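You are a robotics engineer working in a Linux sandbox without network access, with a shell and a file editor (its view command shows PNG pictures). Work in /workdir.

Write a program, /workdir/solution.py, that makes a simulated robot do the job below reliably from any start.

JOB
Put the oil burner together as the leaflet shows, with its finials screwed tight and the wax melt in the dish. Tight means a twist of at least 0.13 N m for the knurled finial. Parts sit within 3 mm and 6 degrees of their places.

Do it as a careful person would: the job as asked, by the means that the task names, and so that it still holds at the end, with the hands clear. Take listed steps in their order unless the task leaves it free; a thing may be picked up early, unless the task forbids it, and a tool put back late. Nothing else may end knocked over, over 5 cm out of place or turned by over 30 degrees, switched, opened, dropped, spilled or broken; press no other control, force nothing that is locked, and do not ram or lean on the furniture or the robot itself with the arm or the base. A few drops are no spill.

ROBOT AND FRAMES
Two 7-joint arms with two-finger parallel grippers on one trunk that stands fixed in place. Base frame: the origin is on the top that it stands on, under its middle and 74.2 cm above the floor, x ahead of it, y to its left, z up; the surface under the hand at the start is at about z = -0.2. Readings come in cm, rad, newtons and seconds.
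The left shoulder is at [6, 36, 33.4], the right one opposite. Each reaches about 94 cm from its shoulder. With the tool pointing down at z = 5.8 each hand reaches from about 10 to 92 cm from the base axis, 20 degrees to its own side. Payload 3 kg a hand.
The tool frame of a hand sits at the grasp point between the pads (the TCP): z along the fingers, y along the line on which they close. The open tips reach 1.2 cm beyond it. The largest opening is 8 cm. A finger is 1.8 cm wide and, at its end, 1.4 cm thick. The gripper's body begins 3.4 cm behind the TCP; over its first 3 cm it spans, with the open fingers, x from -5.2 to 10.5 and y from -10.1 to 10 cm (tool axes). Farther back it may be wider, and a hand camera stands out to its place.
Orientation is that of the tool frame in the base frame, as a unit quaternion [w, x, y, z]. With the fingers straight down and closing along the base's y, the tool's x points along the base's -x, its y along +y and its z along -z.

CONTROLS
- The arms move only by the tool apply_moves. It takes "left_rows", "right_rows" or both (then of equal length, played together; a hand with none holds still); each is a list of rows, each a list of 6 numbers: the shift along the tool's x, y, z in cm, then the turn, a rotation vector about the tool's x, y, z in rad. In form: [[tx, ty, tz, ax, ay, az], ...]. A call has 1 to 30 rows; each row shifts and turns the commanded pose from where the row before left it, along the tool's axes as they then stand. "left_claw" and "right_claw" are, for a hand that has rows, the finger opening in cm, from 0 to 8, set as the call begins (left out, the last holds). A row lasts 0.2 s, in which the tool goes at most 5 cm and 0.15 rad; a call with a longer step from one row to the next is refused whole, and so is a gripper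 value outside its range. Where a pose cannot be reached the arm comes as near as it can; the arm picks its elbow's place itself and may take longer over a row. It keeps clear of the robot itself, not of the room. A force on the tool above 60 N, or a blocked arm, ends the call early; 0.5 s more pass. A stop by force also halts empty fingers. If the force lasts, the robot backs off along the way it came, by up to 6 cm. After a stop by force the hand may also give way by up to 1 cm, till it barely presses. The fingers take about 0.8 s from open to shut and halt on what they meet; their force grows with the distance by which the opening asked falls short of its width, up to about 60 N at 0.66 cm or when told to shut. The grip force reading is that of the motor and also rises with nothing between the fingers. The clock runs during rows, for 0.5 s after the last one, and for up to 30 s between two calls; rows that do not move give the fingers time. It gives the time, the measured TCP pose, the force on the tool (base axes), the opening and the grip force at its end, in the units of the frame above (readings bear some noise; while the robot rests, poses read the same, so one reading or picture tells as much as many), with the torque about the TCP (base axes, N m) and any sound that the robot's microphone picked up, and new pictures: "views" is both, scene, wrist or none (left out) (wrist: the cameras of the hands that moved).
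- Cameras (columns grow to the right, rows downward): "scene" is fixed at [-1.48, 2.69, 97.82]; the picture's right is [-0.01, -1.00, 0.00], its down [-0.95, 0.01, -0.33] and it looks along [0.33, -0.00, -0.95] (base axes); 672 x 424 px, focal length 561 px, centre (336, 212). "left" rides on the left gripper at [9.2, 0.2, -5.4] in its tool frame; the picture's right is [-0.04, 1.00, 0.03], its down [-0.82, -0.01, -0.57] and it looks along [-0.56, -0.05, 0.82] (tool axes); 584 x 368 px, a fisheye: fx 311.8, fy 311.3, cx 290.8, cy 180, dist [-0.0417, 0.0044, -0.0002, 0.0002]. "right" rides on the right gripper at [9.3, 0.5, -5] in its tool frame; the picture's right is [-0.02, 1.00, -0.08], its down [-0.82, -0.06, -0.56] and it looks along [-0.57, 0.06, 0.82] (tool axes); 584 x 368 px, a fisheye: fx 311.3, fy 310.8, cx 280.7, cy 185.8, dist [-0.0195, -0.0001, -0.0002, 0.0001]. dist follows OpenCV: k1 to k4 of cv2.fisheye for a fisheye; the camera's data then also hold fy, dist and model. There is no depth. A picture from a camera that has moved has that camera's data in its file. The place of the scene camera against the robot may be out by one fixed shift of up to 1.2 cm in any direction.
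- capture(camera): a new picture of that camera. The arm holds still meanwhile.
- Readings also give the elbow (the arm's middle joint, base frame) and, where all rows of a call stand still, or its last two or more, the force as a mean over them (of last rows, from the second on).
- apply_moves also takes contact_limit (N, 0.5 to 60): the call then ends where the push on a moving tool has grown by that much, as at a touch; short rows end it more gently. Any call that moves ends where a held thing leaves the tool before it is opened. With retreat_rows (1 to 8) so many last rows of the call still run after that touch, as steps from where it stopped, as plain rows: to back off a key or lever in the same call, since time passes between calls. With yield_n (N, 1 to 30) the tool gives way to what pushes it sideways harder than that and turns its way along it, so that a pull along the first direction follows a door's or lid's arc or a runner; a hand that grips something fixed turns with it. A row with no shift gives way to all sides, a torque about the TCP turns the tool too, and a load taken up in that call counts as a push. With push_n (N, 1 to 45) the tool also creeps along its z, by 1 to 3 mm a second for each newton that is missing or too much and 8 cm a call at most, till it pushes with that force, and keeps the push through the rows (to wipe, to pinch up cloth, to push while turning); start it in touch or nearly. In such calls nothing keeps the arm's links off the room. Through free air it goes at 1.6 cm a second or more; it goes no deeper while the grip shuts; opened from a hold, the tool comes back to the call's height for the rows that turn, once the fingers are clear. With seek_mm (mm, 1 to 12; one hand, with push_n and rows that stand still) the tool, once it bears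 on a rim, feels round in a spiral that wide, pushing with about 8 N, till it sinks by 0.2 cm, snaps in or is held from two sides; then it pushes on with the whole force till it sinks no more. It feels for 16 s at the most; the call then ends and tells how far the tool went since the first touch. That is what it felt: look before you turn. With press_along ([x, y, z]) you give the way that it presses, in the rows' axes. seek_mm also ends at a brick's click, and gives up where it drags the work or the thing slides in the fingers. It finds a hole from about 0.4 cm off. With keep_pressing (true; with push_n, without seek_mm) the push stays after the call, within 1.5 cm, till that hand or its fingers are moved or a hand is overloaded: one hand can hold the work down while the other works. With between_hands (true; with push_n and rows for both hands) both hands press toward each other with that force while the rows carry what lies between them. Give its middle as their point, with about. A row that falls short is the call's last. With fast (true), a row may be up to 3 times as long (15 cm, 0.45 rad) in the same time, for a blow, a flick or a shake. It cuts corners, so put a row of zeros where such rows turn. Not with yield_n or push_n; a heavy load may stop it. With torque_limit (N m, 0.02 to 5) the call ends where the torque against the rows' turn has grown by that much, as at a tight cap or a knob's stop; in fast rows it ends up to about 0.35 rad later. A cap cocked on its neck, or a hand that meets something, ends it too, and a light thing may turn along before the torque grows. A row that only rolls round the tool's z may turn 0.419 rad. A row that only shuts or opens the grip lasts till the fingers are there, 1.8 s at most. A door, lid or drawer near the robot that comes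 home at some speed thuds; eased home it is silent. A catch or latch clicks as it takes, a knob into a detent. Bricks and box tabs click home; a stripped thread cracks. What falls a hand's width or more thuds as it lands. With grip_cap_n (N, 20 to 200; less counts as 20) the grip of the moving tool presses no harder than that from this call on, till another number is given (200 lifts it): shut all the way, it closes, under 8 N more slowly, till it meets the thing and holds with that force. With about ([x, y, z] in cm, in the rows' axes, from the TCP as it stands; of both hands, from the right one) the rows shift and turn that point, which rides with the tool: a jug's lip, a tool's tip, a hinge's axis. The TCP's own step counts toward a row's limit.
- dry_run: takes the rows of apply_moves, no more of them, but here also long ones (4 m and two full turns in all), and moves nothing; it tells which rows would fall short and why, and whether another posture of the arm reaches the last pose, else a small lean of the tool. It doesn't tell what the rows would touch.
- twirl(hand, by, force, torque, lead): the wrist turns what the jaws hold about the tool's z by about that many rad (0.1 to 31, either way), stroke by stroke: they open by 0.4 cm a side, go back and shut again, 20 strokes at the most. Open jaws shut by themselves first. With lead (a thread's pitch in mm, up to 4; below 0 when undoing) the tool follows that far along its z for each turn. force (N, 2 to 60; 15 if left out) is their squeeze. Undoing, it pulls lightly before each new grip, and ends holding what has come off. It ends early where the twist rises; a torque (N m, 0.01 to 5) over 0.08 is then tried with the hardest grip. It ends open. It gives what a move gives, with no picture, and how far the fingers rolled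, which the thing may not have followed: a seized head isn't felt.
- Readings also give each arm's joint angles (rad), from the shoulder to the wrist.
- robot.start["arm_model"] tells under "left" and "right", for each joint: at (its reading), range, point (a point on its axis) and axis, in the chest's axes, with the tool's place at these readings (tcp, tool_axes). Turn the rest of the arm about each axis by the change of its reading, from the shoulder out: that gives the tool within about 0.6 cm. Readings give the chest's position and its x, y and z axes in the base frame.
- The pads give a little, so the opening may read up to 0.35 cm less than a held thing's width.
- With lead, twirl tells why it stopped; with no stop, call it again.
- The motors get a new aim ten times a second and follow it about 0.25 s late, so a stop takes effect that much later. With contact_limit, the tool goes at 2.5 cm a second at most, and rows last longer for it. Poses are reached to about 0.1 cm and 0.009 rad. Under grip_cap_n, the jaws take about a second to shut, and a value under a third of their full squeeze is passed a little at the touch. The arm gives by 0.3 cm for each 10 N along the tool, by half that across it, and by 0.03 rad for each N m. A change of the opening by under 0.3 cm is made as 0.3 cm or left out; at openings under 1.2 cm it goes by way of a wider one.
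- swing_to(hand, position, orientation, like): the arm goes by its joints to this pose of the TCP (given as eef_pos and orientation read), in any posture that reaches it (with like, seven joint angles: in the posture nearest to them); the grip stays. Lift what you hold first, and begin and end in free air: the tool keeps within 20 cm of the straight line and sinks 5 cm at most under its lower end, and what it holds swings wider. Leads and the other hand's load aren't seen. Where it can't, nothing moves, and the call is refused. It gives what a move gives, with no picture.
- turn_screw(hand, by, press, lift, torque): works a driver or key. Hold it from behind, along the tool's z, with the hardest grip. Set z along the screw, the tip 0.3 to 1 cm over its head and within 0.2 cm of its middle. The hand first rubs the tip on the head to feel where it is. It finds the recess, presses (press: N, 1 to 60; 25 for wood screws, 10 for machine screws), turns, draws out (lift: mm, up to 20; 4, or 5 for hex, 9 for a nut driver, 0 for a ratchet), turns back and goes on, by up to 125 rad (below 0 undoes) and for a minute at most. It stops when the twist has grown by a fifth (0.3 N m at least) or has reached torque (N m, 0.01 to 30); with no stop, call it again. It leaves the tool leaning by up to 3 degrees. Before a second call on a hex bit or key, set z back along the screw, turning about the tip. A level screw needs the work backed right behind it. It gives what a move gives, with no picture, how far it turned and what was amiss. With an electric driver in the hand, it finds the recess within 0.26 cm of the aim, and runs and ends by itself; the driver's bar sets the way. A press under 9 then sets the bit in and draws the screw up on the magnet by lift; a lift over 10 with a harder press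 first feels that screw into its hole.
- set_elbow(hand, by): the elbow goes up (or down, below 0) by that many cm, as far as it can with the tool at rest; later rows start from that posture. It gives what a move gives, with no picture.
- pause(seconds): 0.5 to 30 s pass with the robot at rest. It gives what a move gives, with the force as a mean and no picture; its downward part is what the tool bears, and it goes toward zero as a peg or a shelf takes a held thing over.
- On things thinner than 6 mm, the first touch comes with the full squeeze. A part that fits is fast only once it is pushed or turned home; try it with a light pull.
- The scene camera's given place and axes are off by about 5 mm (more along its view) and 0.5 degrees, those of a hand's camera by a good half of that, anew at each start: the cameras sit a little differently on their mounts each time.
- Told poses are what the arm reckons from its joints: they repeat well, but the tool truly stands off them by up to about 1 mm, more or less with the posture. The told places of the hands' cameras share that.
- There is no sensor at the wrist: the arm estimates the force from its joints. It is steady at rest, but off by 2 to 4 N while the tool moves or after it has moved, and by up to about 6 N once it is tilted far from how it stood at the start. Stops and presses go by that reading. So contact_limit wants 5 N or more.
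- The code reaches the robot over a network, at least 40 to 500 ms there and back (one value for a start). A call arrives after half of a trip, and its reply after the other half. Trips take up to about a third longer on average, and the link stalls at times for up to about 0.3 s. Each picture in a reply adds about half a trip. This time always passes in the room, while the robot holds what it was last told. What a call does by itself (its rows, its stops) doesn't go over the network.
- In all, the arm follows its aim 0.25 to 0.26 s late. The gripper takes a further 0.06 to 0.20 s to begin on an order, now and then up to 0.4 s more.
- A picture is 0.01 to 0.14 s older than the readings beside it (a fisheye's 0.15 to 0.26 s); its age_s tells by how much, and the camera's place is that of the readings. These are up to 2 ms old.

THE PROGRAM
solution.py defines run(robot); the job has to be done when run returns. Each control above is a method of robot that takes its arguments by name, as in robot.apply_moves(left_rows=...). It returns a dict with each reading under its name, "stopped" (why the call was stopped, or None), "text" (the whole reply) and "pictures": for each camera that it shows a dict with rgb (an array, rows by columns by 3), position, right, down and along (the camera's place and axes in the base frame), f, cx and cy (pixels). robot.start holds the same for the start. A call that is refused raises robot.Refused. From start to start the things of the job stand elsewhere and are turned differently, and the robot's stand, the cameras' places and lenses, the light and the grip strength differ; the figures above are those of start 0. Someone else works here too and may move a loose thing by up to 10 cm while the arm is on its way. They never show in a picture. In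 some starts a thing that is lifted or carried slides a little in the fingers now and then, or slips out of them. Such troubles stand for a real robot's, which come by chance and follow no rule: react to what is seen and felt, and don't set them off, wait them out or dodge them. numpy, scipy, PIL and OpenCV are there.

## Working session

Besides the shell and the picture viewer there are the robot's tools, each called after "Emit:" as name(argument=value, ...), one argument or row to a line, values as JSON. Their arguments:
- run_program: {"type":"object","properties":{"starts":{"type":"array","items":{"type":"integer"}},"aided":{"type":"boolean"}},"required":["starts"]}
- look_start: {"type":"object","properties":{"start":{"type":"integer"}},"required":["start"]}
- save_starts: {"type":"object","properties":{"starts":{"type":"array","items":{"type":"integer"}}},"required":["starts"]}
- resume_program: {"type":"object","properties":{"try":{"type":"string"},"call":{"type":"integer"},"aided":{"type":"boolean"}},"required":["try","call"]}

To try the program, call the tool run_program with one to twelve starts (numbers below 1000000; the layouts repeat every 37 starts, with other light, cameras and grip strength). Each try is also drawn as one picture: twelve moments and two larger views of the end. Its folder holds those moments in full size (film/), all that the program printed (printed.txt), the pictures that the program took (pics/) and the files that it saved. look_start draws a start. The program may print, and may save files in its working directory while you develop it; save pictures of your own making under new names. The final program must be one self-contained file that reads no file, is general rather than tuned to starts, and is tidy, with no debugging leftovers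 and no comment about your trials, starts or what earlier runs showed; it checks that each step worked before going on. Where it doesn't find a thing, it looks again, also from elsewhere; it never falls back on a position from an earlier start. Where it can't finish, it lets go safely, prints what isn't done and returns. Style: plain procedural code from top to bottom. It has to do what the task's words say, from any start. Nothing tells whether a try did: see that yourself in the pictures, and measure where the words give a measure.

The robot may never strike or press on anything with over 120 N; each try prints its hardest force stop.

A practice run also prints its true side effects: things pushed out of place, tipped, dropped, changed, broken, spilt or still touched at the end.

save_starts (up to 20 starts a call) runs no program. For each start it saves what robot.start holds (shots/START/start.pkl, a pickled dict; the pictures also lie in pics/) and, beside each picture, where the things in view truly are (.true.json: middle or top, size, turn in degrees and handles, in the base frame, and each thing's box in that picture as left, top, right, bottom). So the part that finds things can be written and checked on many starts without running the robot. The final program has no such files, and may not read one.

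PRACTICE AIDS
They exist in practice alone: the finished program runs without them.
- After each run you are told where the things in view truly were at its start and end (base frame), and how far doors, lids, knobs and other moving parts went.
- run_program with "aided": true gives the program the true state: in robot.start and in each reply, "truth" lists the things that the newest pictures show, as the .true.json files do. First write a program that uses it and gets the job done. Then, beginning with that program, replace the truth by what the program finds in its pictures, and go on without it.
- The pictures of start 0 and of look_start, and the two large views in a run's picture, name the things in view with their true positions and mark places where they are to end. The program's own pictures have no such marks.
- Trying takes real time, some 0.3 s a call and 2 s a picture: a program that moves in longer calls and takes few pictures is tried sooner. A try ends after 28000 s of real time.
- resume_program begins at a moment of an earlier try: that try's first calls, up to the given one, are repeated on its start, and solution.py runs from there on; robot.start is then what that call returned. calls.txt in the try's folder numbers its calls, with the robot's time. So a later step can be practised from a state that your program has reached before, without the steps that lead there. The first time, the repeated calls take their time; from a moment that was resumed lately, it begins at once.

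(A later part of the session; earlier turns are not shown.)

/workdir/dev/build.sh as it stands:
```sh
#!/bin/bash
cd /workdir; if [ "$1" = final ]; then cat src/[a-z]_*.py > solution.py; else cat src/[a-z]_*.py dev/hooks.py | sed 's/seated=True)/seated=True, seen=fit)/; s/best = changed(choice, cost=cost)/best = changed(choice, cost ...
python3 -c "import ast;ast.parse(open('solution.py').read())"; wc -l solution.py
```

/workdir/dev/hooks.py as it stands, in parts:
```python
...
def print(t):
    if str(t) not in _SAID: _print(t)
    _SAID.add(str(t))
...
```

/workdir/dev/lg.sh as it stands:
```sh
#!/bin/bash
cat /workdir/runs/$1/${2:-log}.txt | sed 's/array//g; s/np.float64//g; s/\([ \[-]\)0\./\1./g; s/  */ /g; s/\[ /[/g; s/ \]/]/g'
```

Emit:
run_program(
  starts=[128,129,133,121,174,119,124,127,116,120],
  aided=true,
)

```text
start 128: the program ran to its end; ended at 1409 s after 827 calls; force stops 0; side effects: none; picture: runs/046_start128/film.png
truly, at the start (base frame, cm): candle cup middle [12.0, 8.6, 0.7], turned 92.0 degrees; pink tea light middle [19.7, -7.8, 1.3], turned 78.0 degrees; glass wind shield middle [47.9, -22.8, 2.4], turned -28.0 degrees; brass dish ring middle [35.9, 34.2, 1.8], turned -109.0 degrees; wooden column middle [24.2, 27.3, 4.2], turned 74.0 degrees; wooden column middle [23.3, 33.7, 4.2], turned -142.0 degrees; wooden column middle [22.1, 36.8, 4.2], turned 141.0 degrees; ceramic dish middle [32.5, -10.9, 1.7], turned -123.0 degrees; lavender wax melt middle [37.0, -22.5, 0.7], turned -2.0 degrees; knurled finial middle [18.4, -22.0, 0.9], turned 74.0 degrees; knurled finial middle [33.2, 2.7, 1.7], turned 35.0 degrees; knurled finial middle [38.4, 7.6, 1.7], turned 88.0 degrees; deodorant can middle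 [23.6, 58.9, 8.2], turned 65.0 degrees; oil burner leaflet middle [56.0, 19.1, 13.2], turned -91.0 degrees; blue t-shirt middle [41.4, 62.4, 2.7], its own corners (two of the hem, then the upper outer ends) [[35.0, 63.9, 0.1], [38.2, 55.3, 0.1], [41.3, 52.7, 0.0], [36.6, 70.4, 0.0]], the middle of its top edge [51.4, 60.7, 0.1], 20% lying open; cleanser dispenser middle [62.0, -17.3, 8.8], turned 36.0 degrees
truly, at the end (base frame, cm): glass wind shield middle [28.4, 15.1, 4.8], turned 74.0 degrees; brass dish ring middle [29.4, 15.1, 9.4], turned -88.0 degrees; wooden column middle [32.7, 15.2, 5.7], turned -1.0 degrees; wooden column middle [26.1, 18.8, 5.7], turned 169.0 degrees; wooden column middle [26.4, 11.2, 5.7], turned -150.0 degrees; ceramic dish middle [28.4, 15.1, 9.9], turned -83.0 degrees; lavender wax melt middle [28.4, 15.1, 10.7], turned 52.0 degrees; knurled finial middle [26.3, 11.2, 10.6], turned 68.0 degrees; knurled finial middle [26.1, 18.7, 10.6], turned 42.0 degrees; knurled finial middle [32.8, 15.1, 10.6], turned 70.0 degrees; marble burner base middle [28.4, 15.0, 5.6], turned -88.0 degrees; green work board middle [31.7, 15.1, 1.0], turned -88.0 degrees; oil burner leaflet middle [56.0, 19.1, 13.2], turned -91.0 degrees; blue t-shirt middle [41.4, 62.4, 2.7], its own corners (two of the hem, then the upper outer ends) [[35.0, 63.9, 0.1], [38.2, 55.3, 0.1], [41.3, 52.7, 0.0], [36.6, 70.4, 0.0]], the middle of its top edge [51.4, 60.7, 0.1], 20% lying open; deodorant can middle [23.6, 58.9, 8.2], turned 65.0 degrees
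truly, parts that move: clothes peg jaw turns from 0 (shut) to 21 (open) degrees: -0 at the start, -0 to -0 on the way, -0 at the end
0.30x22/8 0.30x20/4 []
0.19x20/8 0.27x20/5 []
0.30x20/4 0.38x10/1 []
fitted 12 clock 1409.2 cpu 89

start 129: the program ran to its end; ended at 1415 s after 723 calls; force stops 0; side effects: none; picture: runs/046_start129/film.png
truly, at the start (base frame, cm): candle cup middle [31.6, -21.1, 1.5], turned -94.0 degrees; pink tea light middle [14.5, 13.4, 0.6], turned -163.0 degrees; glass wind shield middle [39.8, -11.2, 3.3], turned -41.0 degrees; brass dish ring middle [36.3, 23.8, 1.8], turned 89.0 degrees; wooden column middle [24.3, 17.1, 4.2], turned -65.0 degrees; wooden column middle [25.7, 21.4, 4.2], turned -135.0 degrees; wooden column middle [23.4, 29.3, 4.2], turned -52.0 degrees; ceramic dish middle [20.7, -21.7, 1.6], turned 67.0 degrees; lavender wax melt middle [43.6, -16.6, 1.5], turned -22.0 degrees; knurled finial middle [27.7, -34.4, 0.8], turned 50.0 degrees; knurled finial middle [47.2, -2.4, 0.7], turned -107.0 degrees; knurled finial middle [18.4, -34.3, 0.8], turned -30.0 degrees; wrapped toilet roll middle [51.5, -37.5, 4.8], turned -162.0 degrees; oil burner leaflet middle [58.2, 5.6, 13.1], turned -85.0 degrees; sealed shampoo bottle middle [32.8, -46.8, 7.6], turned 150.0 degrees; green work board middle [31.9, 4.5, 0.9], turned -88.0 degrees
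truly, at the end (base frame, cm): candle cup middle [28.6, 4.6, 3.0], turned -113.0 degrees; glass wind shield middle [28.6, 4.6, 4.8], turned -70.0 degrees; brass dish ring middle [28.2, 3.7, 9.5], turned 152.0 degrees; wooden column middle [33.1, 4.7, 5.7], turned -11.0 degrees; wooden column middle [26.3, 8.4, 5.7], turned -126.0 degrees; wooden column middle [26.5, 0.6, 5.7], turned -118.0 degrees; ceramic dish middle [28.6, 4.7, 10.0], turned 139.0 degrees; lavender wax melt middle [28.7, 4.6, 10.9], turned 30.0 degrees; knurled finial middle [33.1, 4.6, 10.7], turned 2.0 degrees; knurled finial middle [26.5, 0.6, 10.7], turned 45.0 degrees; knurled finial middle [26.3, 8.3, 10.7], turned -59.0 degrees; marble burner base middle [28.6, 4.5, 5.6], turned -89.0 degrees; green work board middle [31.9, 4.6, 0.9], turned -88.0 degrees; oil burner leaflet middle [58.2, 5.6, 13.1], turned -85.0 degrees; blue t-shirt middle [41.7, 51.8, 2.6], its own corners (two of the hem, then the upper outer ends) [[35.4, 53.4, 0.0], [38.5, 44.8, 0.0], [41.7, 42.2, -0.1], [37.0, 59.9, -0.1]], the middle of its top edge [51.8, 50.1, 0.0], 20% lying open
0.41x5/9 []
finial: the arm does not reach the finial this way
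0.42x13/13 []
0.39x14/7 []
fitted 12 clock 1415.2 cpu 79

start 133: the program ran to its end; ended at 1764 s after 888 calls; force stops 0; side effects: none; picture: runs/046_start133/film.png
truly, at the start (base frame, cm): candle cup middle [32.2, -16.3, 0.8], turned -53.0 degrees; pink tea light middle [20.3, -15.6, -0.1], turned 120.0 degrees; glass wind shield middle [41.9, -13.6, 2.5], turned -92.0 degrees; brass dish ring middle [38.4, 14.7, 1.1], turned 98.0 degrees; wooden column middle [27.7, 8.8, 3.5], turned -93.0 degrees; wooden column middle [26.4, 15.5, 3.5], turned 48.0 degrees; wooden column middle [26.6, 19.6, 3.5], turned -130.0 degrees; ceramic dish middle [40.0, -43.5, 0.1], turned -54.0 degrees; lavender wax melt middle [37.6, -21.1, 0.8], turned -133.0 degrees; knurled finial middle [54.0, -28.6, 0.1], turned -10.0 degrees; knurled finial middle [20.7, -35.5, 0.1], turned -51.0 degrees; knurled finial middle [27.8, -30.8, 1.0], turned 32.0 degrees; sealed water bottle middle [66.6, 27.7, 9.8], turned -1.0 degrees; oil burner leaflet middle [63.5, -3.5, 12.3], turned -86.0 degrees; blue t-shirt middle [43.1, 43.1, 1.9], its own corners (two of the hem, then the upper outer ends) [[36.7, 44.5, -0.8], [40.1, 35.9, -0.8], [43.3, 33.4, -0.8], [38.1, 51.0, -0.8]], the middle of its top edge [53.1, 41.6, -0.7], 20% lying open; green work board middle [34.7, -4.5, 0.2], turned -86.0 degrees
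truly, at the end (base frame, cm): candle cup middle [31.4, -4.6, 2.3], turned -31.0 degrees; pink tea light middle [31.4, -4.5, 3.3], turned 112.0 degrees; glass wind shield middle [31.4, -4.6, 4.0], turned -100.0 degrees; brass dish ring middle [31.0, -5.5, 8.7], turned 153.0 degrees; wooden column middle [35.8, -4.4, 5.0], turned -67.0 degrees; wooden column middle [29.4, -8.6, 5.0], turned -176.0 degrees; wooden column middle [29.0, -0.9, 5.0], turned -54.0 degrees; ceramic dish middle [31.5, -4.6, 9.2], turned -81.0 degrees; lavender wax melt middle [31.5, -4.6, 10.1], turned -167.0 degrees; knurled finial middle [35.8, -4.4, 9.9], turned -16.0 degrees; knurled finial middle [29.4, -8.6, 9.9], turned -149.0 degrees; knurled finial middle [29.0, -0.9, 9.9], turned -34.0 degrees; marble burner base middle [31.4, -4.7, 4.9], turned -87.0 degrees; green work board middle [34.7, -4.4, 0.2], turned -86.0 degrees; oil burner leaflet middle [63.5, -3.5, 12.3], turned -86.0 degrees
truly, parts that move: clothes peg jaw turns from 0 (shut) to 21 (open) degrees: -0 at the start, -0 to -0 on the way, -0 at the end
column: the column slipped out of the fingers
finial: the finial slipped out of the fingers
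0.40x15/4 []
0.44x8/2 []
finial: the arm does not reach the finial this way
0.31x21/7 0.32x20/4 []
melt: the fingers missed the melt
fitted 12 clock 1763.3 cpu 107

start 121: the program ran to its end; ended at 1210 s after 706 calls; force stops 0; side effects: none; picture: runs/046_start121/film.png
truly, at the start (base frame, cm): candle cup middle [14.9, 6.6, 0.7], turned -163.0 degrees; pink tea light middle [19.5, -18.0, 1.1], turned 157.0 degrees; glass wind shield middle [31.4, -8.7, 2.9], turned 64.0 degrees; brass dish ring middle [33.2, 23.2, 1.4], turned -87.0 degrees; wooden column middle [21.3, 16.8, 3.9], turned 137.0 degrees; wooden column middle [19.3, 23.3, 3.9], turned 164.0 degrees; wooden column middle [19.5, 27.9, 3.9], turned -112.0 degrees; ceramic dish middle [40.8, -28.0, 0.9], turned -176.0 degrees; lavender wax melt middle [24.1, -35.4, 0.2], turned 169.0 degrees; knurled finial middle [38.8, -3.0, 1.3], turned 103.0 degrees; knurled finial middle [41.3, -21.7, 1.3], turned -43.0 degrees; knurled finial middle [39.2, -6.3, 1.3], turned -4.0 degrees; oil burner leaflet middle [55.3, 4.4, 12.6], turned -92.0 degrees; blue t-shirt middle [39.9, 50.6, 2.1], its own corners (two of the hem, then the upper outer ends) [[33.6, 52.3, -0.5], [36.6, 43.6, -0.5], [39.6, 40.9, -0.6], [35.5, 58.8, -0.6]], the middle of its top edge [49.9, 48.6, -0.5], 20% lying open; spray bottle trigger middle [62.3, -29.9, 21.9], turned to -0.0 degrees (shut 0.0, open 20.0); green work board middle [28.9, 3.6, 0.5], turned -89.0 degrees
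truly, at the end (base frame, cm): glass wind shield middle [25.4, 3.7, 4.5], turned 25.0 degrees; brass dish ring middle [26.4, 3.8, 9.4], turned -90.0 degrees; wooden column middle [30.0, 3.7, 5.5], turned 137.0 degrees; wooden column middle [23.1, 7.7, 5.5], turned 133.0 degrees; wooden column middle [23.1, -0.3, 5.5], turned -31.0 degrees; ceramic dish middle [25.4, 3.8, 9.9], turned -127.0 degrees; lavender wax melt middle [25.4, 3.8, 10.8], turned -62.0 degrees; knurled finial middle [23.1, -0.3, 10.6], turned 157.0 degrees; knurled finial middle [30.0, 3.7, 10.6], turned -4.0 degrees; knurled finial middle [23.1, 7.7, 10.6], turned -8.0 degrees; marble burner base middle [25.4, 3.7, 5.4], turned -90.0 degrees; green work board middle [28.9, 3.7, 0.5], turned -90.0 degrees; oil burner leaflet middle [55.3, 4.4, 12.6], turned -92.0 degrees; blue t-shirt middle [39.9, 50.6, 2.1], its own corners (two of the hem, then the upper outer ends) [[33.6, 52.3, -0.5], [36.6, 43.6, -0.5], [39.6, 40.9, -0.6], [35.5, 58.8, -0.6]], the middle of its top edge [49.9, 48.6, -0.5], 20% lying open
truly, parts that move: spray bottle trigger turns from 0 (shut) to 20 (open) degrees: -0 at the start, -0 to -0 on the way, -0 at the end
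0.56x5/8 []
0.58x5/12 []
0.68x6/10 []
fitted 12 clock 1210.1 cpu 71

start 174: the program ran to its end; ended at 992 s after 657 calls; force stops 0; side effects: none; picture: runs/046_start174/film.png
truly, at the start (base frame, cm): candle cup middle [16.9, 7.7, 0.8], turned -151.0 degrees; pink tea light middle [12.5, -5.9, 0.7], turned -114.0 degrees; glass wind shield middle [40.1, 7.3, 3.3], turned 89.0 degrees; brass dish ring middle [36.4, 22.4, 1.9], turned -89.0 degrees; wooden column middle [26.1, 15.8, 4.2], turned 69.0 degrees; wooden column middle [25.8, 21.0, 4.2], turned -56.0 degrees; wooden column middle [26.7, 24.8, 4.2], turned -122.0 degrees; ceramic dish middle [11.5, -22.6, 0.9], turned 75.0 degrees; lavender wax melt middle [26.3, -22.7, 1.6], turned -28.0 degrees; knurled finial middle [39.6, -9.5, 1.8], turned -23.0 degrees; knurled finial middle [42.6, -4.1, 1.8], turned -106.0 degrees; knurled finial middle [32.7, -17.3, 1.8], turned 85.0 degrees; oil burner leaflet middle [57.3, 1.7, 13.2], turned -90.0 degrees; green work board middle [31.8, 3.5, 1.0], turned -90.0 degrees; marble burner base middle [28.5, 3.5, 5.6], turned -90.0 degrees; blue t-shirt middle [43.3, 50.4, 2.7], its own corners (two of the hem, then the upper outer ends) [[37.0, 52.2, 0.1], [39.9, 43.5, 0.1], [42.9, 40.8, 0.0], [39.0, 58.6, 0.0]], the middle of its top edge [53.3, 48.3, 0.1], 20% lying open
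truly, at the end (base frame, cm): candle cup middle [28.5, 3.6, 3.1], turned 32.0 degrees; glass wind shield middle [28.5, 3.6, 4.8], turned 120.0 degrees; brass dish ring middle [29.6, 3.7, 9.4], turned -92.0 degrees; wooden column middle [32.9, 3.6, 5.7], turned 89.0 degrees; wooden column middle [26.5, 7.5, 5.7], turned -154.0 degrees; wooden column middle [26.3, 0.0, 5.7], turned 174.0 degrees; ceramic dish middle [28.6, 3.8, 9.9], turned 70.0 degrees; lavender wax melt middle [28.7, 3.7, 10.8], turned 10.0 degrees; knurled finial middle [26.5, 7.5, 10.6], turned -139.0 degrees; knurled finial middle [32.9, 3.6, 10.6], turned 136.0 degrees; knurled finial middle [26.3, 0.0, 10.6], turned -41.0 degrees; marble burner base middle [28.6, 3.7, 5.6], turned -92.0 degrees; green work board middle [31.8, 3.6, 1.0], turned -91.0 degrees; oil burner leaflet middle [57.3, 1.7, 13.2], turned -90.0 degrees; blue t-shirt middle [43.3, 50.4, 2.7], its own corners (two of the hem, then the upper outer ends) [[37.0, 52.2, 0.1], [39.9, 43.5, 0.1], [42.9, 40.8, 0.0], [39.0, 58.6, 0.0]], the middle of its top edge [53.3, 48.3, 0.1], 20% lying open
0.46x5/11 []
0.41x12/10 []
0.45x11/8 []
fitted 12 clock 992.4 cpu 62

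start 119: the program ran to its end; ended at 1201 s after 713 calls; force stops 0; side effects: none; picture: runs/046_start119/film.png
truly, at the start (base frame, cm): candle cup middle [26.8, -8.7, 1.4], turned -54.0 degrees; glass wind shield middle [30.1, -31.9, 2.3], turned 78.0 degrees; brass dish ring middle [36.1, 24.0, 1.7], turned -98.0 degrees; wooden column middle [23.7, 18.0, 4.2], turned 126.0 degrees; wooden column middle [22.8, 24.2, 4.2], turned 84.0 degrees; wooden column middle [25.7, 29.0, 4.2], turned -59.0 degrees; ceramic dish middle [29.1, -18.4, 1.6], turned 87.0 degrees; lavender wax melt middle [33.0, -11.2, 1.4], turned -52.0 degrees; knurled finial middle [35.5, -4.5, 1.6], turned -93.0 degrees; knurled finial middle [21.0, -29.1, 0.7], turned -124.0 degrees; knurled finial middle [16.1, -23.7, 1.6], turned -148.0 degrees; blue t-shirt middle [44.4, 50.7, 2.5], its own corners (two of the hem, then the upper outer ends) [[38.3, 52.8, -0.2], [40.6, 44.0, -0.2], [43.5, 41.1, -0.2], [40.5, 59.1, -0.2]], the middle of its top edge [54.3, 48.0, -0.1], 20% lying open; oil burner leaflet middle [55.8, -0.4, 12.9], turned -94.0 degrees; deodorant can middle [62.4, 32.9, 8.0], turned -146.0 degrees; clothes peg jaw middle [85.0, -25.1, 11.2], turned to -0.0 degrees (shut 0.0, open 21.0); clothes peg middle [84.6, -26.0, 11.2], turned 159.0 degrees
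truly, at the end (base frame, cm): candle cup middle [26.9, 4.7, 3.0], turned -49.0 degrees; pink tea light middle [26.8, 4.7, 4.0], turned 68.0 degrees; glass wind shield middle [26.9, 4.8, 4.8], turned 83.0 degrees; brass dish ring middle [27.8, 4.7, 9.5], turned -94.0 degrees; wooden column middle [31.4, 4.4, 5.7], turned 143.0 degrees; wooden column middle [24.3, 0.9, 5.7], turned 70.0 degrees; wooden column middle [24.9, 8.8, 5.7], turned -51.0 degrees; ceramic dish middle [26.9, 4.8, 10.1], turned 112.0 degrees; lavender wax melt middle [26.8, 4.6, 11.0], turned -16.0 degrees; knurled finial middle [31.4, 4.4, 10.8], turned -174.0 degrees; knurled finial middle [24.3, 0.9, 10.8], turned -84.0 degrees; knurled finial middle [24.9, 8.8, 10.8], turned -75.0 degrees; marble burner base middle [26.9, 4.7, 5.6], turned -94.0 degrees; green work board middle [30.3, 4.5, 0.8], turned -93.0 degrees; oil burner leaflet middle [55.8, -0.4, 12.9], turned -94.0 degrees; blue t-shirt middle [44.4, 50.7, 2.5], its own corners (two of the hem, then the upper outer ends) [[38.3, 52.8, -0.2], [40.6, 44.0, -0.2], [43.5, 41.1, -0.2], [40.5, 59.1, -0.2]], the middle of its top edge [54.3, 48.0, -0.1], 20% lying open
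truly, parts that move: clothes peg jaw turns from 0 (shut) to 21 (open) degrees: -0 at the start, -0 to -0 on the way, -0 at the end; clothes peg jaw turns from 0 (shut) to 21 (open) degrees: -0 at the start, -0 to -0 on the way, -0 at the end; clothes peg jaw turns from 0 (shut) to 21 (open) degrees: -0 at the start, -0 to -0 on the way, -0 at the end
0.39x6/12 []
0.39x8/9 []
0.38x13/10 []
fitted 12 clock 1201.0 cpu 73

start 124: the program ran to its end; ended at 1127 s after 710 calls; force stops 0; side effects: none; picture: runs/046_start124/film.png
truly, at the start (base frame, cm): candle cup middle [8.0, -4.4, 0.1], turned -86.0 degrees; pink tea light middle [24.9, -16.2, 0.9], turned 175.0 degrees; glass wind shield middle [42.7, -15.2, 2.8], turned -108.0 degrees; brass dish ring middle [42.6, 23.8, 1.3], turned -87.0 degrees; wooden column middle [29.5, 18.5, 3.8], turned -115.0 degrees; wooden column middle [28.8, 25.1, 3.8], turned -30.0 degrees; wooden column middle [31.9, 31.0, 3.8], turned 93.0 degrees; ceramic dish middle [22.9, -33.0, 0.3], turned -177.0 degrees; lavender wax melt middle [43.8, 0.7, 1.0], turned 165.0 degrees; knurled finial middle [14.0, -19.7, 0.3], turned -65.0 degrees; knurled finial middle [39.2, -29.8, 0.3], turned 139.0 degrees; knurled finial middle [39.6, -19.3, 1.2], turned -156.0 degrees; oil burner leaflet middle [61.7, 4.3, 12.5], turned -94.0 degrees; blue t-shirt middle [52.1, 49.7, 2.0], its own corners (two of the hem, then the upper outer ends) [[46.1, 52.2, -0.6], [47.9, 43.2, -0.6], [50.6, 40.1, -0.7], [48.7, 58.3, -0.7]], the middle of its top edge [61.8, 46.5, -0.6], 20% lying open; green work board middle [35.5, 4.3, 0.4], turned -96.0 degrees; marble burner base middle [32.0, 4.7, 5.3], turned -96.0 degrees
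truly, at the end (base frame, cm): glass wind shield middle [32.1, 4.7, 4.4], turned -156.0 degrees; brass dish ring middle [33.1, 4.7, 9.4], turned -97.0 degrees; wooden column middle [36.7, 4.3, 5.4], turned -95.0 degrees; wooden column middle [30.2, 9.1, 5.4], turned -109.0 degrees; wooden column middle [29.2, 1.0, 5.4], turned 5.0 degrees; ceramic dish middle [32.1, 4.8, 9.9], turned -75.0 degrees; lavender wax melt middle [32.1, 4.8, 10.9], turned 157.0 degrees; knurled finial middle [29.2, 1.0, 10.7], turned 149.0 degrees; knurled finial middle [30.2, 9.1, 10.7], turned 50.0 degrees; knurled finial middle [36.7, 4.2, 10.7], turned 116.0 degrees; marble burner base middle [32.0, 4.8, 5.3], turned -97.0 degrees; green work board middle [35.5, 4.4, 0.4], turned -96.0 degrees; oil burner leaflet middle [61.7, 4.3, 12.5], turned -94.0 degrees; blue t-shirt middle [52.1, 49.7, 2.0], its own corners (two of the hem, then the upper outer ends) [[46.1, 52.2, -0.6], [47.9, 43.2, -0.6], [50.6, 40.1, -0.7], [48.7, 58.3, -0.7]], the middle of its top edge [61.8, 46.5, -0.6], 20% lying open
truly, parts that move: clothes peg jaw turns from 0 (shut) to 21 (open) degrees: -0 at the start, -0 to -0 on the way, -0 at the end
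0.40x14/7 []
0.39x11/5 []
0.38x7/3 []
fitted 12 clock 1127.0 cpu 66

start 127: the program ran to its end; ended at 1475 s after 947 calls; force stops 0; side effects: none; picture: runs/046_start127/film.png
truly, at the start (base frame, cm): candle cup middle [14.1, -0.4, 0.8], turned 26.0 degrees; pink tea light middle [26.5, -22.2, 1.6], turned 63.0 degrees; glass wind shield middle [42.2, -21.5, 3.4], turned 44.0 degrees; brass dish ring middle [36.9, 10.1, 1.9], turned 82.0 degrees; wooden column middle [24.2, 4.8, 4.4], turned 72.0 degrees; wooden column middle [25.6, 8.1, 4.4], turned 160.0 degrees; wooden column middle [25.3, 14.2, 4.4], turned 156.0 degrees; ceramic dish middle [49.1, -36.7, 0.9], turned 104.0 degrees; lavender wax melt middle [29.8, -46.1, 0.8], turned -179.0 degrees; knurled finial middle [45.8, -10.8, 0.8], turned 70.0 degrees; knurled finial middle [37.1, -40.8, 0.8], turned 157.0 degrees; knurled finial middle [36.8, -2.4, 1.8], turned -47.0 degrees; oil burner leaflet middle [58.5, -9.6, 13.2], turned -95.0 degrees; spray bottle middle [80.6, 27.5, 24.4], turned -69.0 degrees; blue t-shirt middle [45.0, 37.5, 2.7], its own corners (two of the hem, then the upper outer ends) [[38.8, 39.7, 0.1], [41.1, 30.8, 0.1], [43.9, 27.9, 0.0], [41.1, 46.0, 0.0]], the middle of its top edge [54.8, 34.8, 0.1], 20% lying open; clothes peg middle [88.7, -29.4, 11.4], turned 119.0 degrees
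truly, at the end (base frame, cm): glass wind shield middle [27.1, -8.5, 4.9], turned -91.0 degrees; brass dish ring middle [26.6, -9.2, 9.7], turned 146.0 degrees; wooden column middle [31.7, -8.7, 5.9], turned 38.0 degrees; wooden column middle [24.5, -12.2, 5.9], turned 130.0 degrees; ceramic dish middle [27.1, -8.4, 10.2], turned 130.0 degrees; lavender wax melt middle [27.2, -8.5, 11.1], turned -164.0 degrees; knurled finial middle [25.1, -4.4, 10.9], turned -20.0 degrees; knurled finial middle [24.6, -12.2, 10.9], turned -141.0 degrees; knurled finial middle [31.6, -8.7, 10.9], turned -112.0 degrees; marble burner base middle [27.1, -8.4, 5.8], turned -94.0 degrees; green work board middle [30.5, -8.6, 1.0], turned -94.0 degrees; oil burner leaflet middle [58.5, -9.6, 13.2], turned -95.0 degrees
truly, parts that move: clothes peg jaw turns from 0 (shut) to 21 (open) degrees: -0 at the start, -0 to -0 on the way, -0 at the end
tea light: the arm does not reach the tea light this way
0.32x20/6 0.37x20/3 []
finial: the finial is no longer where it was
0.36x20/7 0.25x20/5 []
0.34x20/5 0.25x20/3 []
fitted 12 clock 1475.4 cpu 89

start 116: the program ran to its end; ended at 1067 s after 683 calls; force stops 0; side effects: none; picture: runs/046_start116/film.png
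truly, at the start (base frame, cm): candle cup middle [30.1, 6.3, 1.1], turned 107.0 degrees; pink tea light middle [12.6, -18.4, 0.2], turned 179.0 degrees; glass wind shield middle [38.3, 2.8, 2.9], turned 45.0 degrees; brass dish ring middle [34.6, 16.8, 1.4], turned 100.0 degrees; wooden column middle [24.4, 10.1, 3.8], turned 10.0 degrees; wooden column middle [23.2, 14.8, 3.8], turned 59.0 degrees; wooden column middle [21.7, 21.3, 3.8], turned -11.0 degrees; ceramic dish middle [20.4, -38.9, 0.4], turned -129.0 degrees; lavender wax melt middle [38.9, -10.4, 1.1], turned -104.0 degrees; knurled finial middle [29.0, -30.4, 1.3], turned 112.0 degrees; knurled finial middle [41.9, -15.7, 1.3], turned -37.0 degrees; knurled finial middle [28.8, -43.9, 0.4], turned 38.0 degrees; spray bottle trigger middle [87.0, 42.0, 32.9], turned to -0.0 degrees (shut 0.0, open 20.0); oil burner leaflet middle [58.6, -2.9, 12.6], turned -85.0 degrees; spray bottle middle [88.5, 38.7, 23.9], turned -64.0 degrees; blue t-shirt middle [39.1, 44.8, 2.2], its own corners (two of the hem, then the upper outer ends) [[32.6, 46.0, -0.5], [36.3, 37.6, -0.5], [39.6, 35.2, -0.5], [33.9, 52.6, -0.5]], the middle of its top edge [49.2, 43.7, -0.4], 20% lying open
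truly, at the end (base frame, cm): candle cup middle [28.7, -3.3, 2.6], turned 9.0 degrees; glass wind shield middle [28.7, -3.3, 4.4], turned 14.0 degrees; brass dish ring middle [28.4, -4.1, 9.1], turned 155.0 degrees; wooden column middle [26.2, 0.5, 5.4], turned -23.0 degrees; wooden column middle [26.9, -7.3, 5.4], turned -106.0 degrees; ceramic dish middle [28.8, -3.2, 9.7], turned -94.0 degrees; lavender wax melt middle [28.9, -3.2, 10.6], turned -99.0 degrees; knurled finial middle [26.2, 0.5, 10.4], turned 57.0 degrees; knurled finial middle [33.3, -2.9, 10.4], turned -119.0 degrees; knurled finial middle [26.9, -7.3, 10.4], turned -62.0 degrees; marble burner base middle [28.8, -3.2, 5.3], turned -85.0 degrees; green work board middle [32.1, -2.9, 0.5], turned -85.0 degrees; oil burner leaflet middle [58.6, -2.9, 12.6], turned -85.0 degrees; blue t-shirt middle [39.1, 44.8, 2.2], its own corners (two of the hem, then the upper outer ends) [[32.6, 46.0, -0.5], [36.3, 37.6, -0.5], [39.6, 35.2, -0.5], [33.9, 52.6, -0.5]], the middle of its top edge [49.2, 43.7, -0.4], 20% lying open
truly, parts that move: spray bottle trigger turns from 0 (shut) to 20 (open) degrees: -0 at the start, -0 to -0 on the way, -0 at the end
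0.39x5/8 []
0.41x5/2 []
0.43x12/6 []
fitted 12 clock 1067.2 cpu 66

start 120: the program ran to its end; ended at 1148 s after 873 calls; force stops 0; side effects: none; picture: runs/046_start120/film.png
truly, at the start (base frame, cm): candle cup middle [14.9, -19.3, 0.6], turned 106.0 degrees; pink tea light middle [22.3, -16.0, 1.4], turned -15.0 degrees; glass wind shield middle [49.4, -33.9, 2.4], turned -179.0 degrees; brass dish ring middle [40.2, 15.3, 1.8], turned -87.0 degrees; wooden column middle [28.6, 10.7, 4.3], turned 24.0 degrees; wooden column middle [30.4, 13.9, 4.3], turned -1.0 degrees; wooden column middle [27.5, 23.9, 4.3], turned -65.0 degrees; ceramic dish middle [31.4, -24.1, 1.6], turned -80.0 degrees; lavender wax melt middle [44.2, -18.0, 1.5], turned 24.0 degrees; knurled finial middle [41.8, -1.1, 1.7], turned -65.0 degrees; knurled finial middle [24.3, -40.3, 0.8], turned 107.0 degrees; knurled finial middle [38.7, -34.0, 1.7], turned -76.0 degrees; oil burner leaflet middle [62.9, -2.0, 13.0], turned -95.0 degrees; blue t-shirt middle [48.8, 42.1, 2.5], its own corners (two of the hem, then the upper outer ends) [[42.6, 44.3, -0.1], [44.9, 35.4, -0.1], [47.8, 32.5, -0.2], [45.0, 50.6, -0.2]], the middle of its top edge [58.6, 39.4, -0.1], 20% lying open; clothes peg jaw middle [82.5, -38.8, 11.3], turned to -0.0 degrees (shut 0.0, open 21.0); clothes peg middle [82.5, -39.7, 11.2], turned -174.0 degrees
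truly, at the end (base frame, cm): pink tea light middle [30.9, -3.8, 4.1], turned -49.0 degrees; glass wind shield middle [30.9, -3.8, 4.9], turned 167.0 degrees; brass dish ring middle [31.8, -3.8, 9.8], turned -94.0 degrees; wooden column middle [28.8, 0.4, 5.9], turned -11.0 degrees; wooden column middle [35.4, -4.1, 5.9], turned -26.0 degrees; wooden column middle [28.2, -7.6, 5.9], turned -78.0 degrees; ceramic dish middle [30.9, -3.7, 10.3], turned -166.0 degrees; lavender wax melt middle [30.8, -3.8, 11.3], turned 89.0 degrees; knurled finial middle [35.4, -4.1, 11.1], turned -100.0 degrees; knurled finial middle [28.2, -7.6, 11.1], turned -44.0 degrees; knurled finial middle [28.8, 0.4, 11.1], turned -130.0 degrees; marble burner base middle [30.8, -3.8, 5.8], turned -94.0 degrees; green work board middle [34.3, -4.0, 0.8], turned -94.0 degrees; oil burner leaflet middle [62.9, -2.0, 13.0], turned -95.0 degrees; wash powder box middle [24.8, 46.0, 8.2], turned -97.0 degrees
truly, parts that move: clothes peg jaw turns from 0 (shut) to 21 (open) degrees: -0 at the start, -0 to -0 on the way, -0 at the end
0.33x20/8 0.37x20/3 []
0.34x20/6 0.39x13/2 []
finial: there is no clear way for the arm
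0.23x20/10 0.35x20/3 []
fitted 12 clock 1148.1 cpu 68
```

```bash
cd /workdir; dev/build.sh final; awk 'length > 120' solution.py | head; python3 - <<'E'
import ast,re,collections
s=open('/workdir/solution.py').read(); t=ast.parse(s)
names=collections.Counter(n.id for n in ast.walk(t) if isinstance(n,ast.Name) and isinstance(n.ctx,ast.Load))
for n in t.body:
    if isinstance(n,ast.FunctionDef) and not names[n.name]: print('unused fn',n.name)
    if isinstance(n,ast.Assign):
        for x in ast.walk(n.targets[0]):
            if isinstance(x,ast.Name) and not names[x.id]: print('unused const',x.id)
    if isinstance(n,ast.FunctionDef):
        loads={x.id for x in ast.walk(n) if isinstance(x,ast.Name) and isinstance(x.ctx,ast.Load)}
        for x in ast.walk(n):
            if isinstance(x,ast.Name) and isinstance(x.ctx,ast.Store) and x.id not in loads and x.id!='_': print('unused local',n.name,x.id)
            if isinstance(x,ast.arg) and x.arg not in loads: print('unused arg',n.name,x.arg)
print([w for w in ('truth','open(','pickle','DEV','debug','TODO','imwrite') if w in s])
E
grep -n "print(" solution.py; sed -n '/^def roll_to/,/^# ----/p' solution.py; cp solution.py dev/final_047.py
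```

```text
1714 solution.py
unused fn run
[]
1683:            print(f"{step[0]}: {trouble}")
1712:        print(f"Stopped: {trouble}. Not done: " + ", ".join(step[0] for step in STEPS[len(job.fitted):]))
def roll_to(job, angle):
    """Roll the wrist to this joint angle, following the thread."""
    by = angle - job.now["right_joint angles"][6]
    count = int(abs(by) / 0.4) + 1
    play(job, [np.array([0, 0, LEAD / (2 * np.pi), 0, 0, 1]) * by / count] * count)


def tighten(job, p):
    """Turn the finial on with a firm grip till it is clearly tight or the pads slip; gives the twist that it bore.

    The open fingers stand at p. Single readings scatter and are biased, so a running mean is set against
    the mean of an idle stroke.
    """
    def nudge():
        play(job, [[0, 0, 0, 0, 0, 0.045]])
        return job.now["right_moment"][2]

    opening = job.now["right_finger_gap"]
    idle = np.mean([nudge() for _ in range(10)])
    settle(job, p, down(yaw_of(pose(job)[1])))
    set_gap(job, 0, force=200)
    moments, twist = [nudge() for _ in range(4)], 0.0
    while twist < 2 * TIGHT and len(moments) < 20:
        moments.append(nudge())
        twist = max(twist, np.mean(moments[-5:]) - idle)
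    set_gap(job, opening)
    return twist


def screw_down(job, step):
    """Run the finial down the whole free end of its rod with a grip that slips at the seat, then tighten it."""
    _, _, meets, home = step
    width = 2 * KINDS["finial"].radius * job.base.scale
    first, last = job.arms["right"].range[6] + [0.35, -0.35]
    p, R = seat_of(job, step).p + (PAD_TIP + 0.4) * Z, down(yaw_of(pose(job)[1]))
    travel(job, p + 3 * Z, R)
    set_gap(job, width + 0.9)
    settle(job, p, R, 0.4, contact_limit=8)
    for _ in range(round(2 * np.pi * (meets - home) / LEAD / (last - first))):
        roll_to(job, first)
        settle(job, p, down(yaw_of(pose(job)[1])))
        set_gap(job, 0, force=20)
        if abs(job.now["right_finger_gap"] - width) > 0.4:
            raise Setback("the finial is not on its rod")
        roll_to(job, last)
        set_gap(job, width + 0.9)
    twists = []
    for _ in range(8):
        roll_to(job, first + 1.5)
        twists.append(tighten(job, p))
        if twists[-1] >= 2 * TIGHT or sum(twist >= TIGHT for twist in twists) == 2:
            slide(job, p + HOVER * Z, job.aim[1], 1.5)
            return
    raise Setback("the finial does not come tight")


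# ---------------------------------------------------------------- the job
```

```bash
cd /workdir; dev/lg.sh 046_start120 | grep -n -B5 -A14 "SETBACK" | cut -c1-190 | head -40
```

```text
148-843 SHORT l short: row 1, 2, 3, 4, 5, 6, 7, 8, 9, 10 (row 1: joint 4 at its end (1 is at the shoulder); short by 3.1 cm and .0 rad; another posture of the arm 
149-843 SHORT l short: row 1, 2, 3, 4, 5, 6, 7, 8, 9, 10 (row 1: joint 4 at its end (1 is at the shoulder); short by 3.8 cm and .0 rad; another posture of the arm 
150-843 SHORT l short: row 1, 2, 3, 4, 5, 6, 7, 8, 9, 10 (row 1: joint 4 at its end (1 is at the shoulder); short by 2.3 cm and .0 rad; another posture of the arm 
151-843 SHORT l short: row 1, 2, 3, 4, 5, 6, 7, 8, 9, 10 (row 1: joint 4 at its end (1 is at the shoulder); short by 3.1 cm and .0 rad; another posture of the arm 
152-843 SHORT l short: row 1, 2, 3, 4, 5, 6, 7, 8, 9, 10 (row 1: joint 4 at its end (1 is at the shoulder); short by 3.7 cm and .0 rad; another posture of the arm 
153:843 SETBACK travel there is no clear way for the arm
154-845 stop [25.15 -39.59 4.54] [-.8, -.7, -1.8] [] ['right hand out of reach, approached as far as the arm can: row 1 (row 1: joint 4 at its end (1 is at the shoul']
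155-845 SHORT l short: row 1, 2, 3 (row 1: joint 4 at its end (1 is at the shoulder); short by 2.3 cm and .0 rad; another posture of the arm reaches the last pose)
156-845 SHORT l short: row 1, 2, 3, 4, 5 (row 1: joint 4 at its end (1 is at the shoulder); short by 3.3 cm and .0 rad; another posture of the arm reaches the last
157-845 SHORT l short: row 1, 2, 3, 4, 5, 6, 7, 8, 9, 10 (row 1: joint 4 at its end (1 is at the shoulder); short by 2.2 cm and .0 rad; another posture of the arm 
158-845 SHORT l short: row 1, 2, 3, 4, 5, 6, 7, 8, 9, 10 (row 1: joint 4 at its end (1 is at the shoulder); short by 3.0 cm and .0 rad; another posture of the arm 
159-845 SHORT l short: row 1, 2, 3, 4, 5, 6, 7, 8, 9, 10 (row 1: joint 4 at its end (1 is at the shoulder); short by 3.8 cm and .0 rad; another posture of the arm 
160-845 SHORT l short: row 1, 2, 3, 4, 5 (row 1: joint 4 at its end (1 is at the shoulder); short by 4.5 cm and .0 rad; another posture of the arm reaches the last
161-845 SHORT l short: row 1, 2, 3, 4, 5, 6, 7, 8, 9, 10 (row 1: joint 4 at its end (1 is at the shoulder); short by 3.0 cm and .0 rad; another posture of the arm 
162-845 SHORT l short: row 1, 2, 3, 4, 5, 6, 7, 8, 9, 10 (row 1: joint 4 at its end (1 is at the shoulder); short by 3.7 cm and .0 rad; another posture of the arm 
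163:845 SETBACK travel there is no clear way for the arm
164-847 stop [25.27 -39.51 4.65] [-.4, -1.3, -1.4] [] ['right hand out of reach, approached as far as the arm can: row 1 (row 1: joint 4 at its end (1 is at the shoul']
165-847 SHORT l short: row 1, 2 (row 1: the arm would meet the robot's body; short by 2.3 cm and .0 rad; another posture of the arm reaches the last pose)
166-847 SHORT l short: row 1, 2, 3, 4, 5 (row 1: joint 4 at its end (1 is at the shoulder); short by 3.3 cm and .0 rad; another posture of the arm reaches the last
167-847 SHORT l short: row 1, 2, 3, 4, 5, 6, 7, 8, 9, 10 (row 1: joint 4 at its end (1 is at the shoulder); short by 2.2 cm and .0 rad; another posture of the arm 
168-847 SHORT l short: row 1, 2, 3, 4, 5, 6, 7, 8, 9, 10 (row 1: joint 4 at its end (1 is at the shoulder); short by 3.0 cm and .0 rad; another posture of the arm 
169-847 SHORT l short: row 1, 2, 3, 4, 5, 6, 7, 8, 9, 10 (row 1: joint 4 at its end (1 is at the shoulder); short by 3.8 cm and .0 rad; another posture of the arm 
170-847 SHORT l short: row 1, 2, 3, 4, 5 (row 1: joint 4 at its end (1 is at the shoulder); short by 4.5 cm and .0 rad; another posture of the arm reaches the last
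171-847 SHORT l short: row 1, 2, 3, 4, 5, 6, 7, 8, 9, 10 (row 1: joint 4 at its end (1 is at the shoulder); short by 3.0 cm and .0 rad; another posture of the arm 
172-847 SHORT l short: row 1, 2, 3, 4, 5, 6, 7, 8, 9, 10 (row 1: joint 4 at its end (1 is at the shoulder); short by 3.7 cm and .0 rad; another posture of the arm 
173-852 grip #59 [. . .] [. . .] finial[43.79 -7.67 5.51] t0 c0.84 e0.67 err[-.01 .03 -.19] T1
174-857 stop [43.92 -7.72 2.09] [.0, 1.2, 1.2] ['contact_limit'] []
175-857 lower -.01
176-860 ASIDE finial[43.83 -7.73 1.55] t0 c0.84 e0.67 err[-.07 -.03 -.15] T0
177-864 sight #60 finial[43.96 -7.75 1.55] t0 c0.79 e0.68 err[.06 -.05 -.15] T0
```

```bash
cd /workdir; dev/lg.sh 046_start120 | sed -n 136,147p | cut -c1-230; dev/lg.sh 046_start120 trace | awk '$2>828 && $2<853' | cut -c1-260; sed -n 110,180p src/h_move.py; sed -n 176,185p src/j_task.py
```

```text
648 SEAT #55 (True, ([. , -. , .37]), 'finial[28.79 .41 11.32] t0 c0.59 e0.69 err[-.01 .01 -.28] T0')
823 SCREWED
824 base True [.02 .02 .] .64
824 SEAT #56 (True, ([-. , -. , -.03]), 'finial[28.79 .43 10.92] t0 c0.65 e0.63 err[-.01 .03 -.18] T0')
830 sight #57 finial[24.14 -40.37 .68] t0 c0.76 e0.67 err[-.16 -.07 -.12] T0
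833 sight #58 finial[24.33 -40.42 .68] t0 c0.76 e0.75 err[.03 -.12 -.12] T0
833 GRASP finial[24.35 -40.4 .68] t0 c0.84 e0.67 err[.05 -.1 -.12] T0 direct False room 1.10 tilt 30.00 cost 6.39
840 held 1.89 finial[24.34 -40.4 .67] t0 c0.84 e0.67 err[-.06 -. -.13] T0
843 stop [25.06 -39.67 4.38] [-.5, -.4, -1.3] [] ['right hand out of reach, approached as far as the arm can: row 2 (row 2: joint 4 at its end (1 is at the shoul']
843 SHORT l short: row 1, 2, 3, 4, 5 (row 1: joint 4 at its end (1 is at the shoulder); short by 2.4 cm and .0 rad; another posture of the arm reaches the last
843 SHORT l short: row 1, 2, 3, 4, 5 (row 1: joint 4 at its end (1 is at the shoulder); short by 3.3 cm and .0 rad; another posture of the arm reaches the last
843 SHORT l short: row 1, 2, 3, 4, 5, 6, 7, 8, 9, 10 (row 1: joint 4 at its end (1 is at the shoulder); short by 2.2 cm and .0 rad; another posture of the arm 
522 828.4 travel/follow 16[29.72 -8.05 19.32 -.37 .62 1.06] {} p[28.11 -35.97 8.01] q[-.1 .03 .31 2.87 -.46 .91 -.15] F[.7 -1. 1.2] M[-.18 . -.29] g2.9 []
523 829.7 close_in/set_gap 1[. . . . . .] {'right_claw': 3.2240133124333257, 'grip_cap_n': 25} p[28.11 -35.97 8.02] q[-.1 .03 .31 2.87 -.46 .91 -.15] F[.7 -1. 1.2] M[-.2 -.01 -.26] g3.22 []
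524 830.5 close_in/look 1[. . . . . .] {'views': 'wrist'} p[28.11 -35.97 8.02] q[-.1 .03 .31 2.87 -.46 .91 -.15] F[.7 -.9 1.2] M[-.18 -.03 -.26] g3.22 []
525 832.4 travel/follow 2[1.33 -.65 2.47 -.05 -.17 .06] {} p[26.7 -38.31 6.94] q[-.18 -.05 .23 3.01 -.49 .68 -.2] F[.6 -.3 1.6] M[-.08 -.08 -.1] g3.22 []
526 833.1 close_in/look 1[. . . . . .] {'views': 'wrist'} p[26.7 -38.28 6.92] q[-.18 -.05 .23 3. -.49 .68 -.2] F[.5 -.1 1.6] M[-.01 -.03 -.04] g3.22 []
527 836.8 take_hold/settle 9[-.14 .22 4.21 .09 -. -.15] {'contact_limit': 8} p[25.1 -39.44 3.11] q[-.22 .13 .15 3. -.94 .55 .01] F[.6 -.5 1.2] M[-.3 -.04 -.14] g3.22 []
528 839.1 take_hold/settle 9[.01 -.01 2.21 -. -. -.] {'contact_limit': 8} p[24.41 -40.33 1.22] q[-.23 .23 .09 2.97 -1.13 .51 .12] F[.5 -.5 .7] M[.01 .07 -.08] g3.22 []
529 840.5 take_hold/set_gap 1[. . . . . .] {'right_claw': .0, 'grip_cap_n': 25} p[24.4 -40.33 1.21] q[-.23 .23 .09 2.97 -1.13 .51 .12] F[.7 -.6 .8] M[. .11 -.07] g1.89 []
530 841.9 try_step/fetch 4[.75 . -1.3 . . .] {'contact_limit': 15} p[24.38 -40.32 2.65] q[-.24 .14 .11 3.01 -1.03 .53 .04] F[. -.3 -1.6] M[-.33 .03 -.32] g1.89 []
531 842.8 fetch/draw_back 3[-. . -5. . . .] {} p[25.06 -39.67 4.38] q[-.22 .05 .16 3.03 -.87 .56 -.08] F[-.5 -.4 -1.3] M[-.12 .09 -.13] g1.89 ['right hand out of reach, approached as far as the arm can: row 2 (row 2: joint 4 at its end (1 is at the shoulder); 
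532 844.8 back_out/draw_back 3[. -. -5. . . .] {} p[25.15 -39.59 4.54] q[-.22 .04 .17 3.03 -.85 .57 -.09] F[-.8 -.7 -1.8] M[-.34 -.04 -.05] g1.89 ['right hand out of reach, approached as far as the arm can: row 1 (row 1: joint 4 at its end (1 is at the shoulde
533 847.0 back_out/draw_back 3[-. -. -5. . . .] {} p[25.27 -39.51 4.65] q[-.21 .04 .17 3.03 -.84 .57 -.1] F[-.4 -1.3 -1.4] M[-.23 .02 -.22] g1.89 ['right hand out of reach, approached as far as the arm can: row 1 (row 1: joint 4 at its end (1 is at the shoulde
534 851.4 travel/follow 12[-17.2 23.13 -11.27 -.61 .02 1.14] {} p[43.9 -7.67 6.07] q[-.02 .51 .53 2.25 .22 .79 .73] F[-.2 -.9 .1] M[-.06 -.09 -.31] g1.89 []
535 852.2 check_grip/look 1[. . . . . .] {'views': 'wrist'} p[43.88 -7.71 6.05] q[-.02 .51 .53 2.25 .21 .79 .73] F[-.5 -1. .] M[-.05 -.17 -.29] g1.89 []
        path.append((end_joints, p, R))
        joints, here_p, here_R = path[-1]
    return path


def rows_along(job, path):
    return rows_through([job.aim] + [(p, R) for _, p, R in path])


def follow(job, path):
    if play(job, rows_along(job, path)):
        raise Setback("the arm was stopped on its way")


def raised(job, p, R, height, backward=1.0):
    """The pose drawn back up to this height, then out from the shoulder or rolled till the arm reaches it at ease."""
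    arm = job.arms["right"]
    back = unit(Z - backward * R[:, 2])
    p = p + back * max(height - p[2], 0) / back[2]
    for roll, out in grid((0, 0.7, -0.7), range(0, 25, 3)).reshape(-1, 2):
        eased = p + out * unit((p - arm.point[0]) * [1, 1, 0]), R @ spin(Z, roll)
        joints = posture(arm, *eased)
        if joints is not None and joints[3] < 2.97:
            return eased
    return p, R


def clear_path(job, p, R):
    """The lowest way to this pose that keeps clear of everything known."""
    here, gap = pose(job), job.now["right_finger_gap"]
    near = obstacles(job, (here[0] + p) / 2, flat(here[0] - p) / 2 + 35)
    ends = min(clearance(job, near, *here, gap, job.held), clearance(job, near, p, R, gap, job.held),
               arm_clearance(job, near, job.now["right_joint angles"]))
    best, most = None, min(0.5, ends - 0.5)
    for backward, height in grid((1, 0), (0, 16, 21, 27, 35, 42)).reshape(-1, 2):
        stops = [raised(job, *end, height, backward) for end in (here, (p, R)) if end[0][2] < height - 1]
        path = path_through(job, stops + [(p, R)])
        if path is None:
            continue
        room = min([clearance(job, near, *step[1:], gap, job.held) for step in path]
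                   + [arm_clearance(job, near, [step[0] for step in path])])
        if room > most and falls_short(job, rows_along(job, path)):
            room = min(room - 2, 0.6)
        if room > most + (0 if best is None else 0.3):
            best, most = path, room
        if best is not None and most > min(2.5, ends - 0.3):
            break
    if best is None:
        raise Setback("there is no clear way for the arm")
    return best


def travel(job, p, R):
    path = clear_path(job, p, R)
    follow(job, path)
    elbows = forward(job.arms["right"], [path[-1][0], job.now["right_joint angles"]])[2][:, 3, 2]
    if elbows[0] > elbows[1] + 1.5:
        noted(job, job.robot.set_elbow(hand="right", by=float(elbows[0] - elbows[1])))
    if miss(job, p, R) > 0.8:
        swing(job, "right", p, R, path[-1][0].tolist())
    if miss(job, p, R) > 0.8:
        raise Setback("the arm did not reach its pose")


def look(job):
    """A picture from the hand camera, taken at rest."""
    play(job, [np.zeros(6)], views="wrist")
    view = make_view(job.now["pictures"]["right"], *pose(job), job.now["right_finger_gap"])
    return masked(aimed(view, job.mount))

def draw_back(job):
    """Take the hand out of the work: straight up over the burner, elsewhere back along its fingers."""
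    p, R = job.aim
    if flat(p - job.base.p) < 7:
        hangs = 2 if job.held is None else job.held.p[2] + 1.5
        goal = np.r_[p[:2], max(p[2], to_world(job.base, ROD_HEIGHT * Z)[2] + 1.5 + hangs)]
        return slide(job, goal, R, 0.5, contact_limit=20)
    return slide(job, p - 5 * R[:, 2], R) if p[2] < floor_height(job, p) + 9 else None
```

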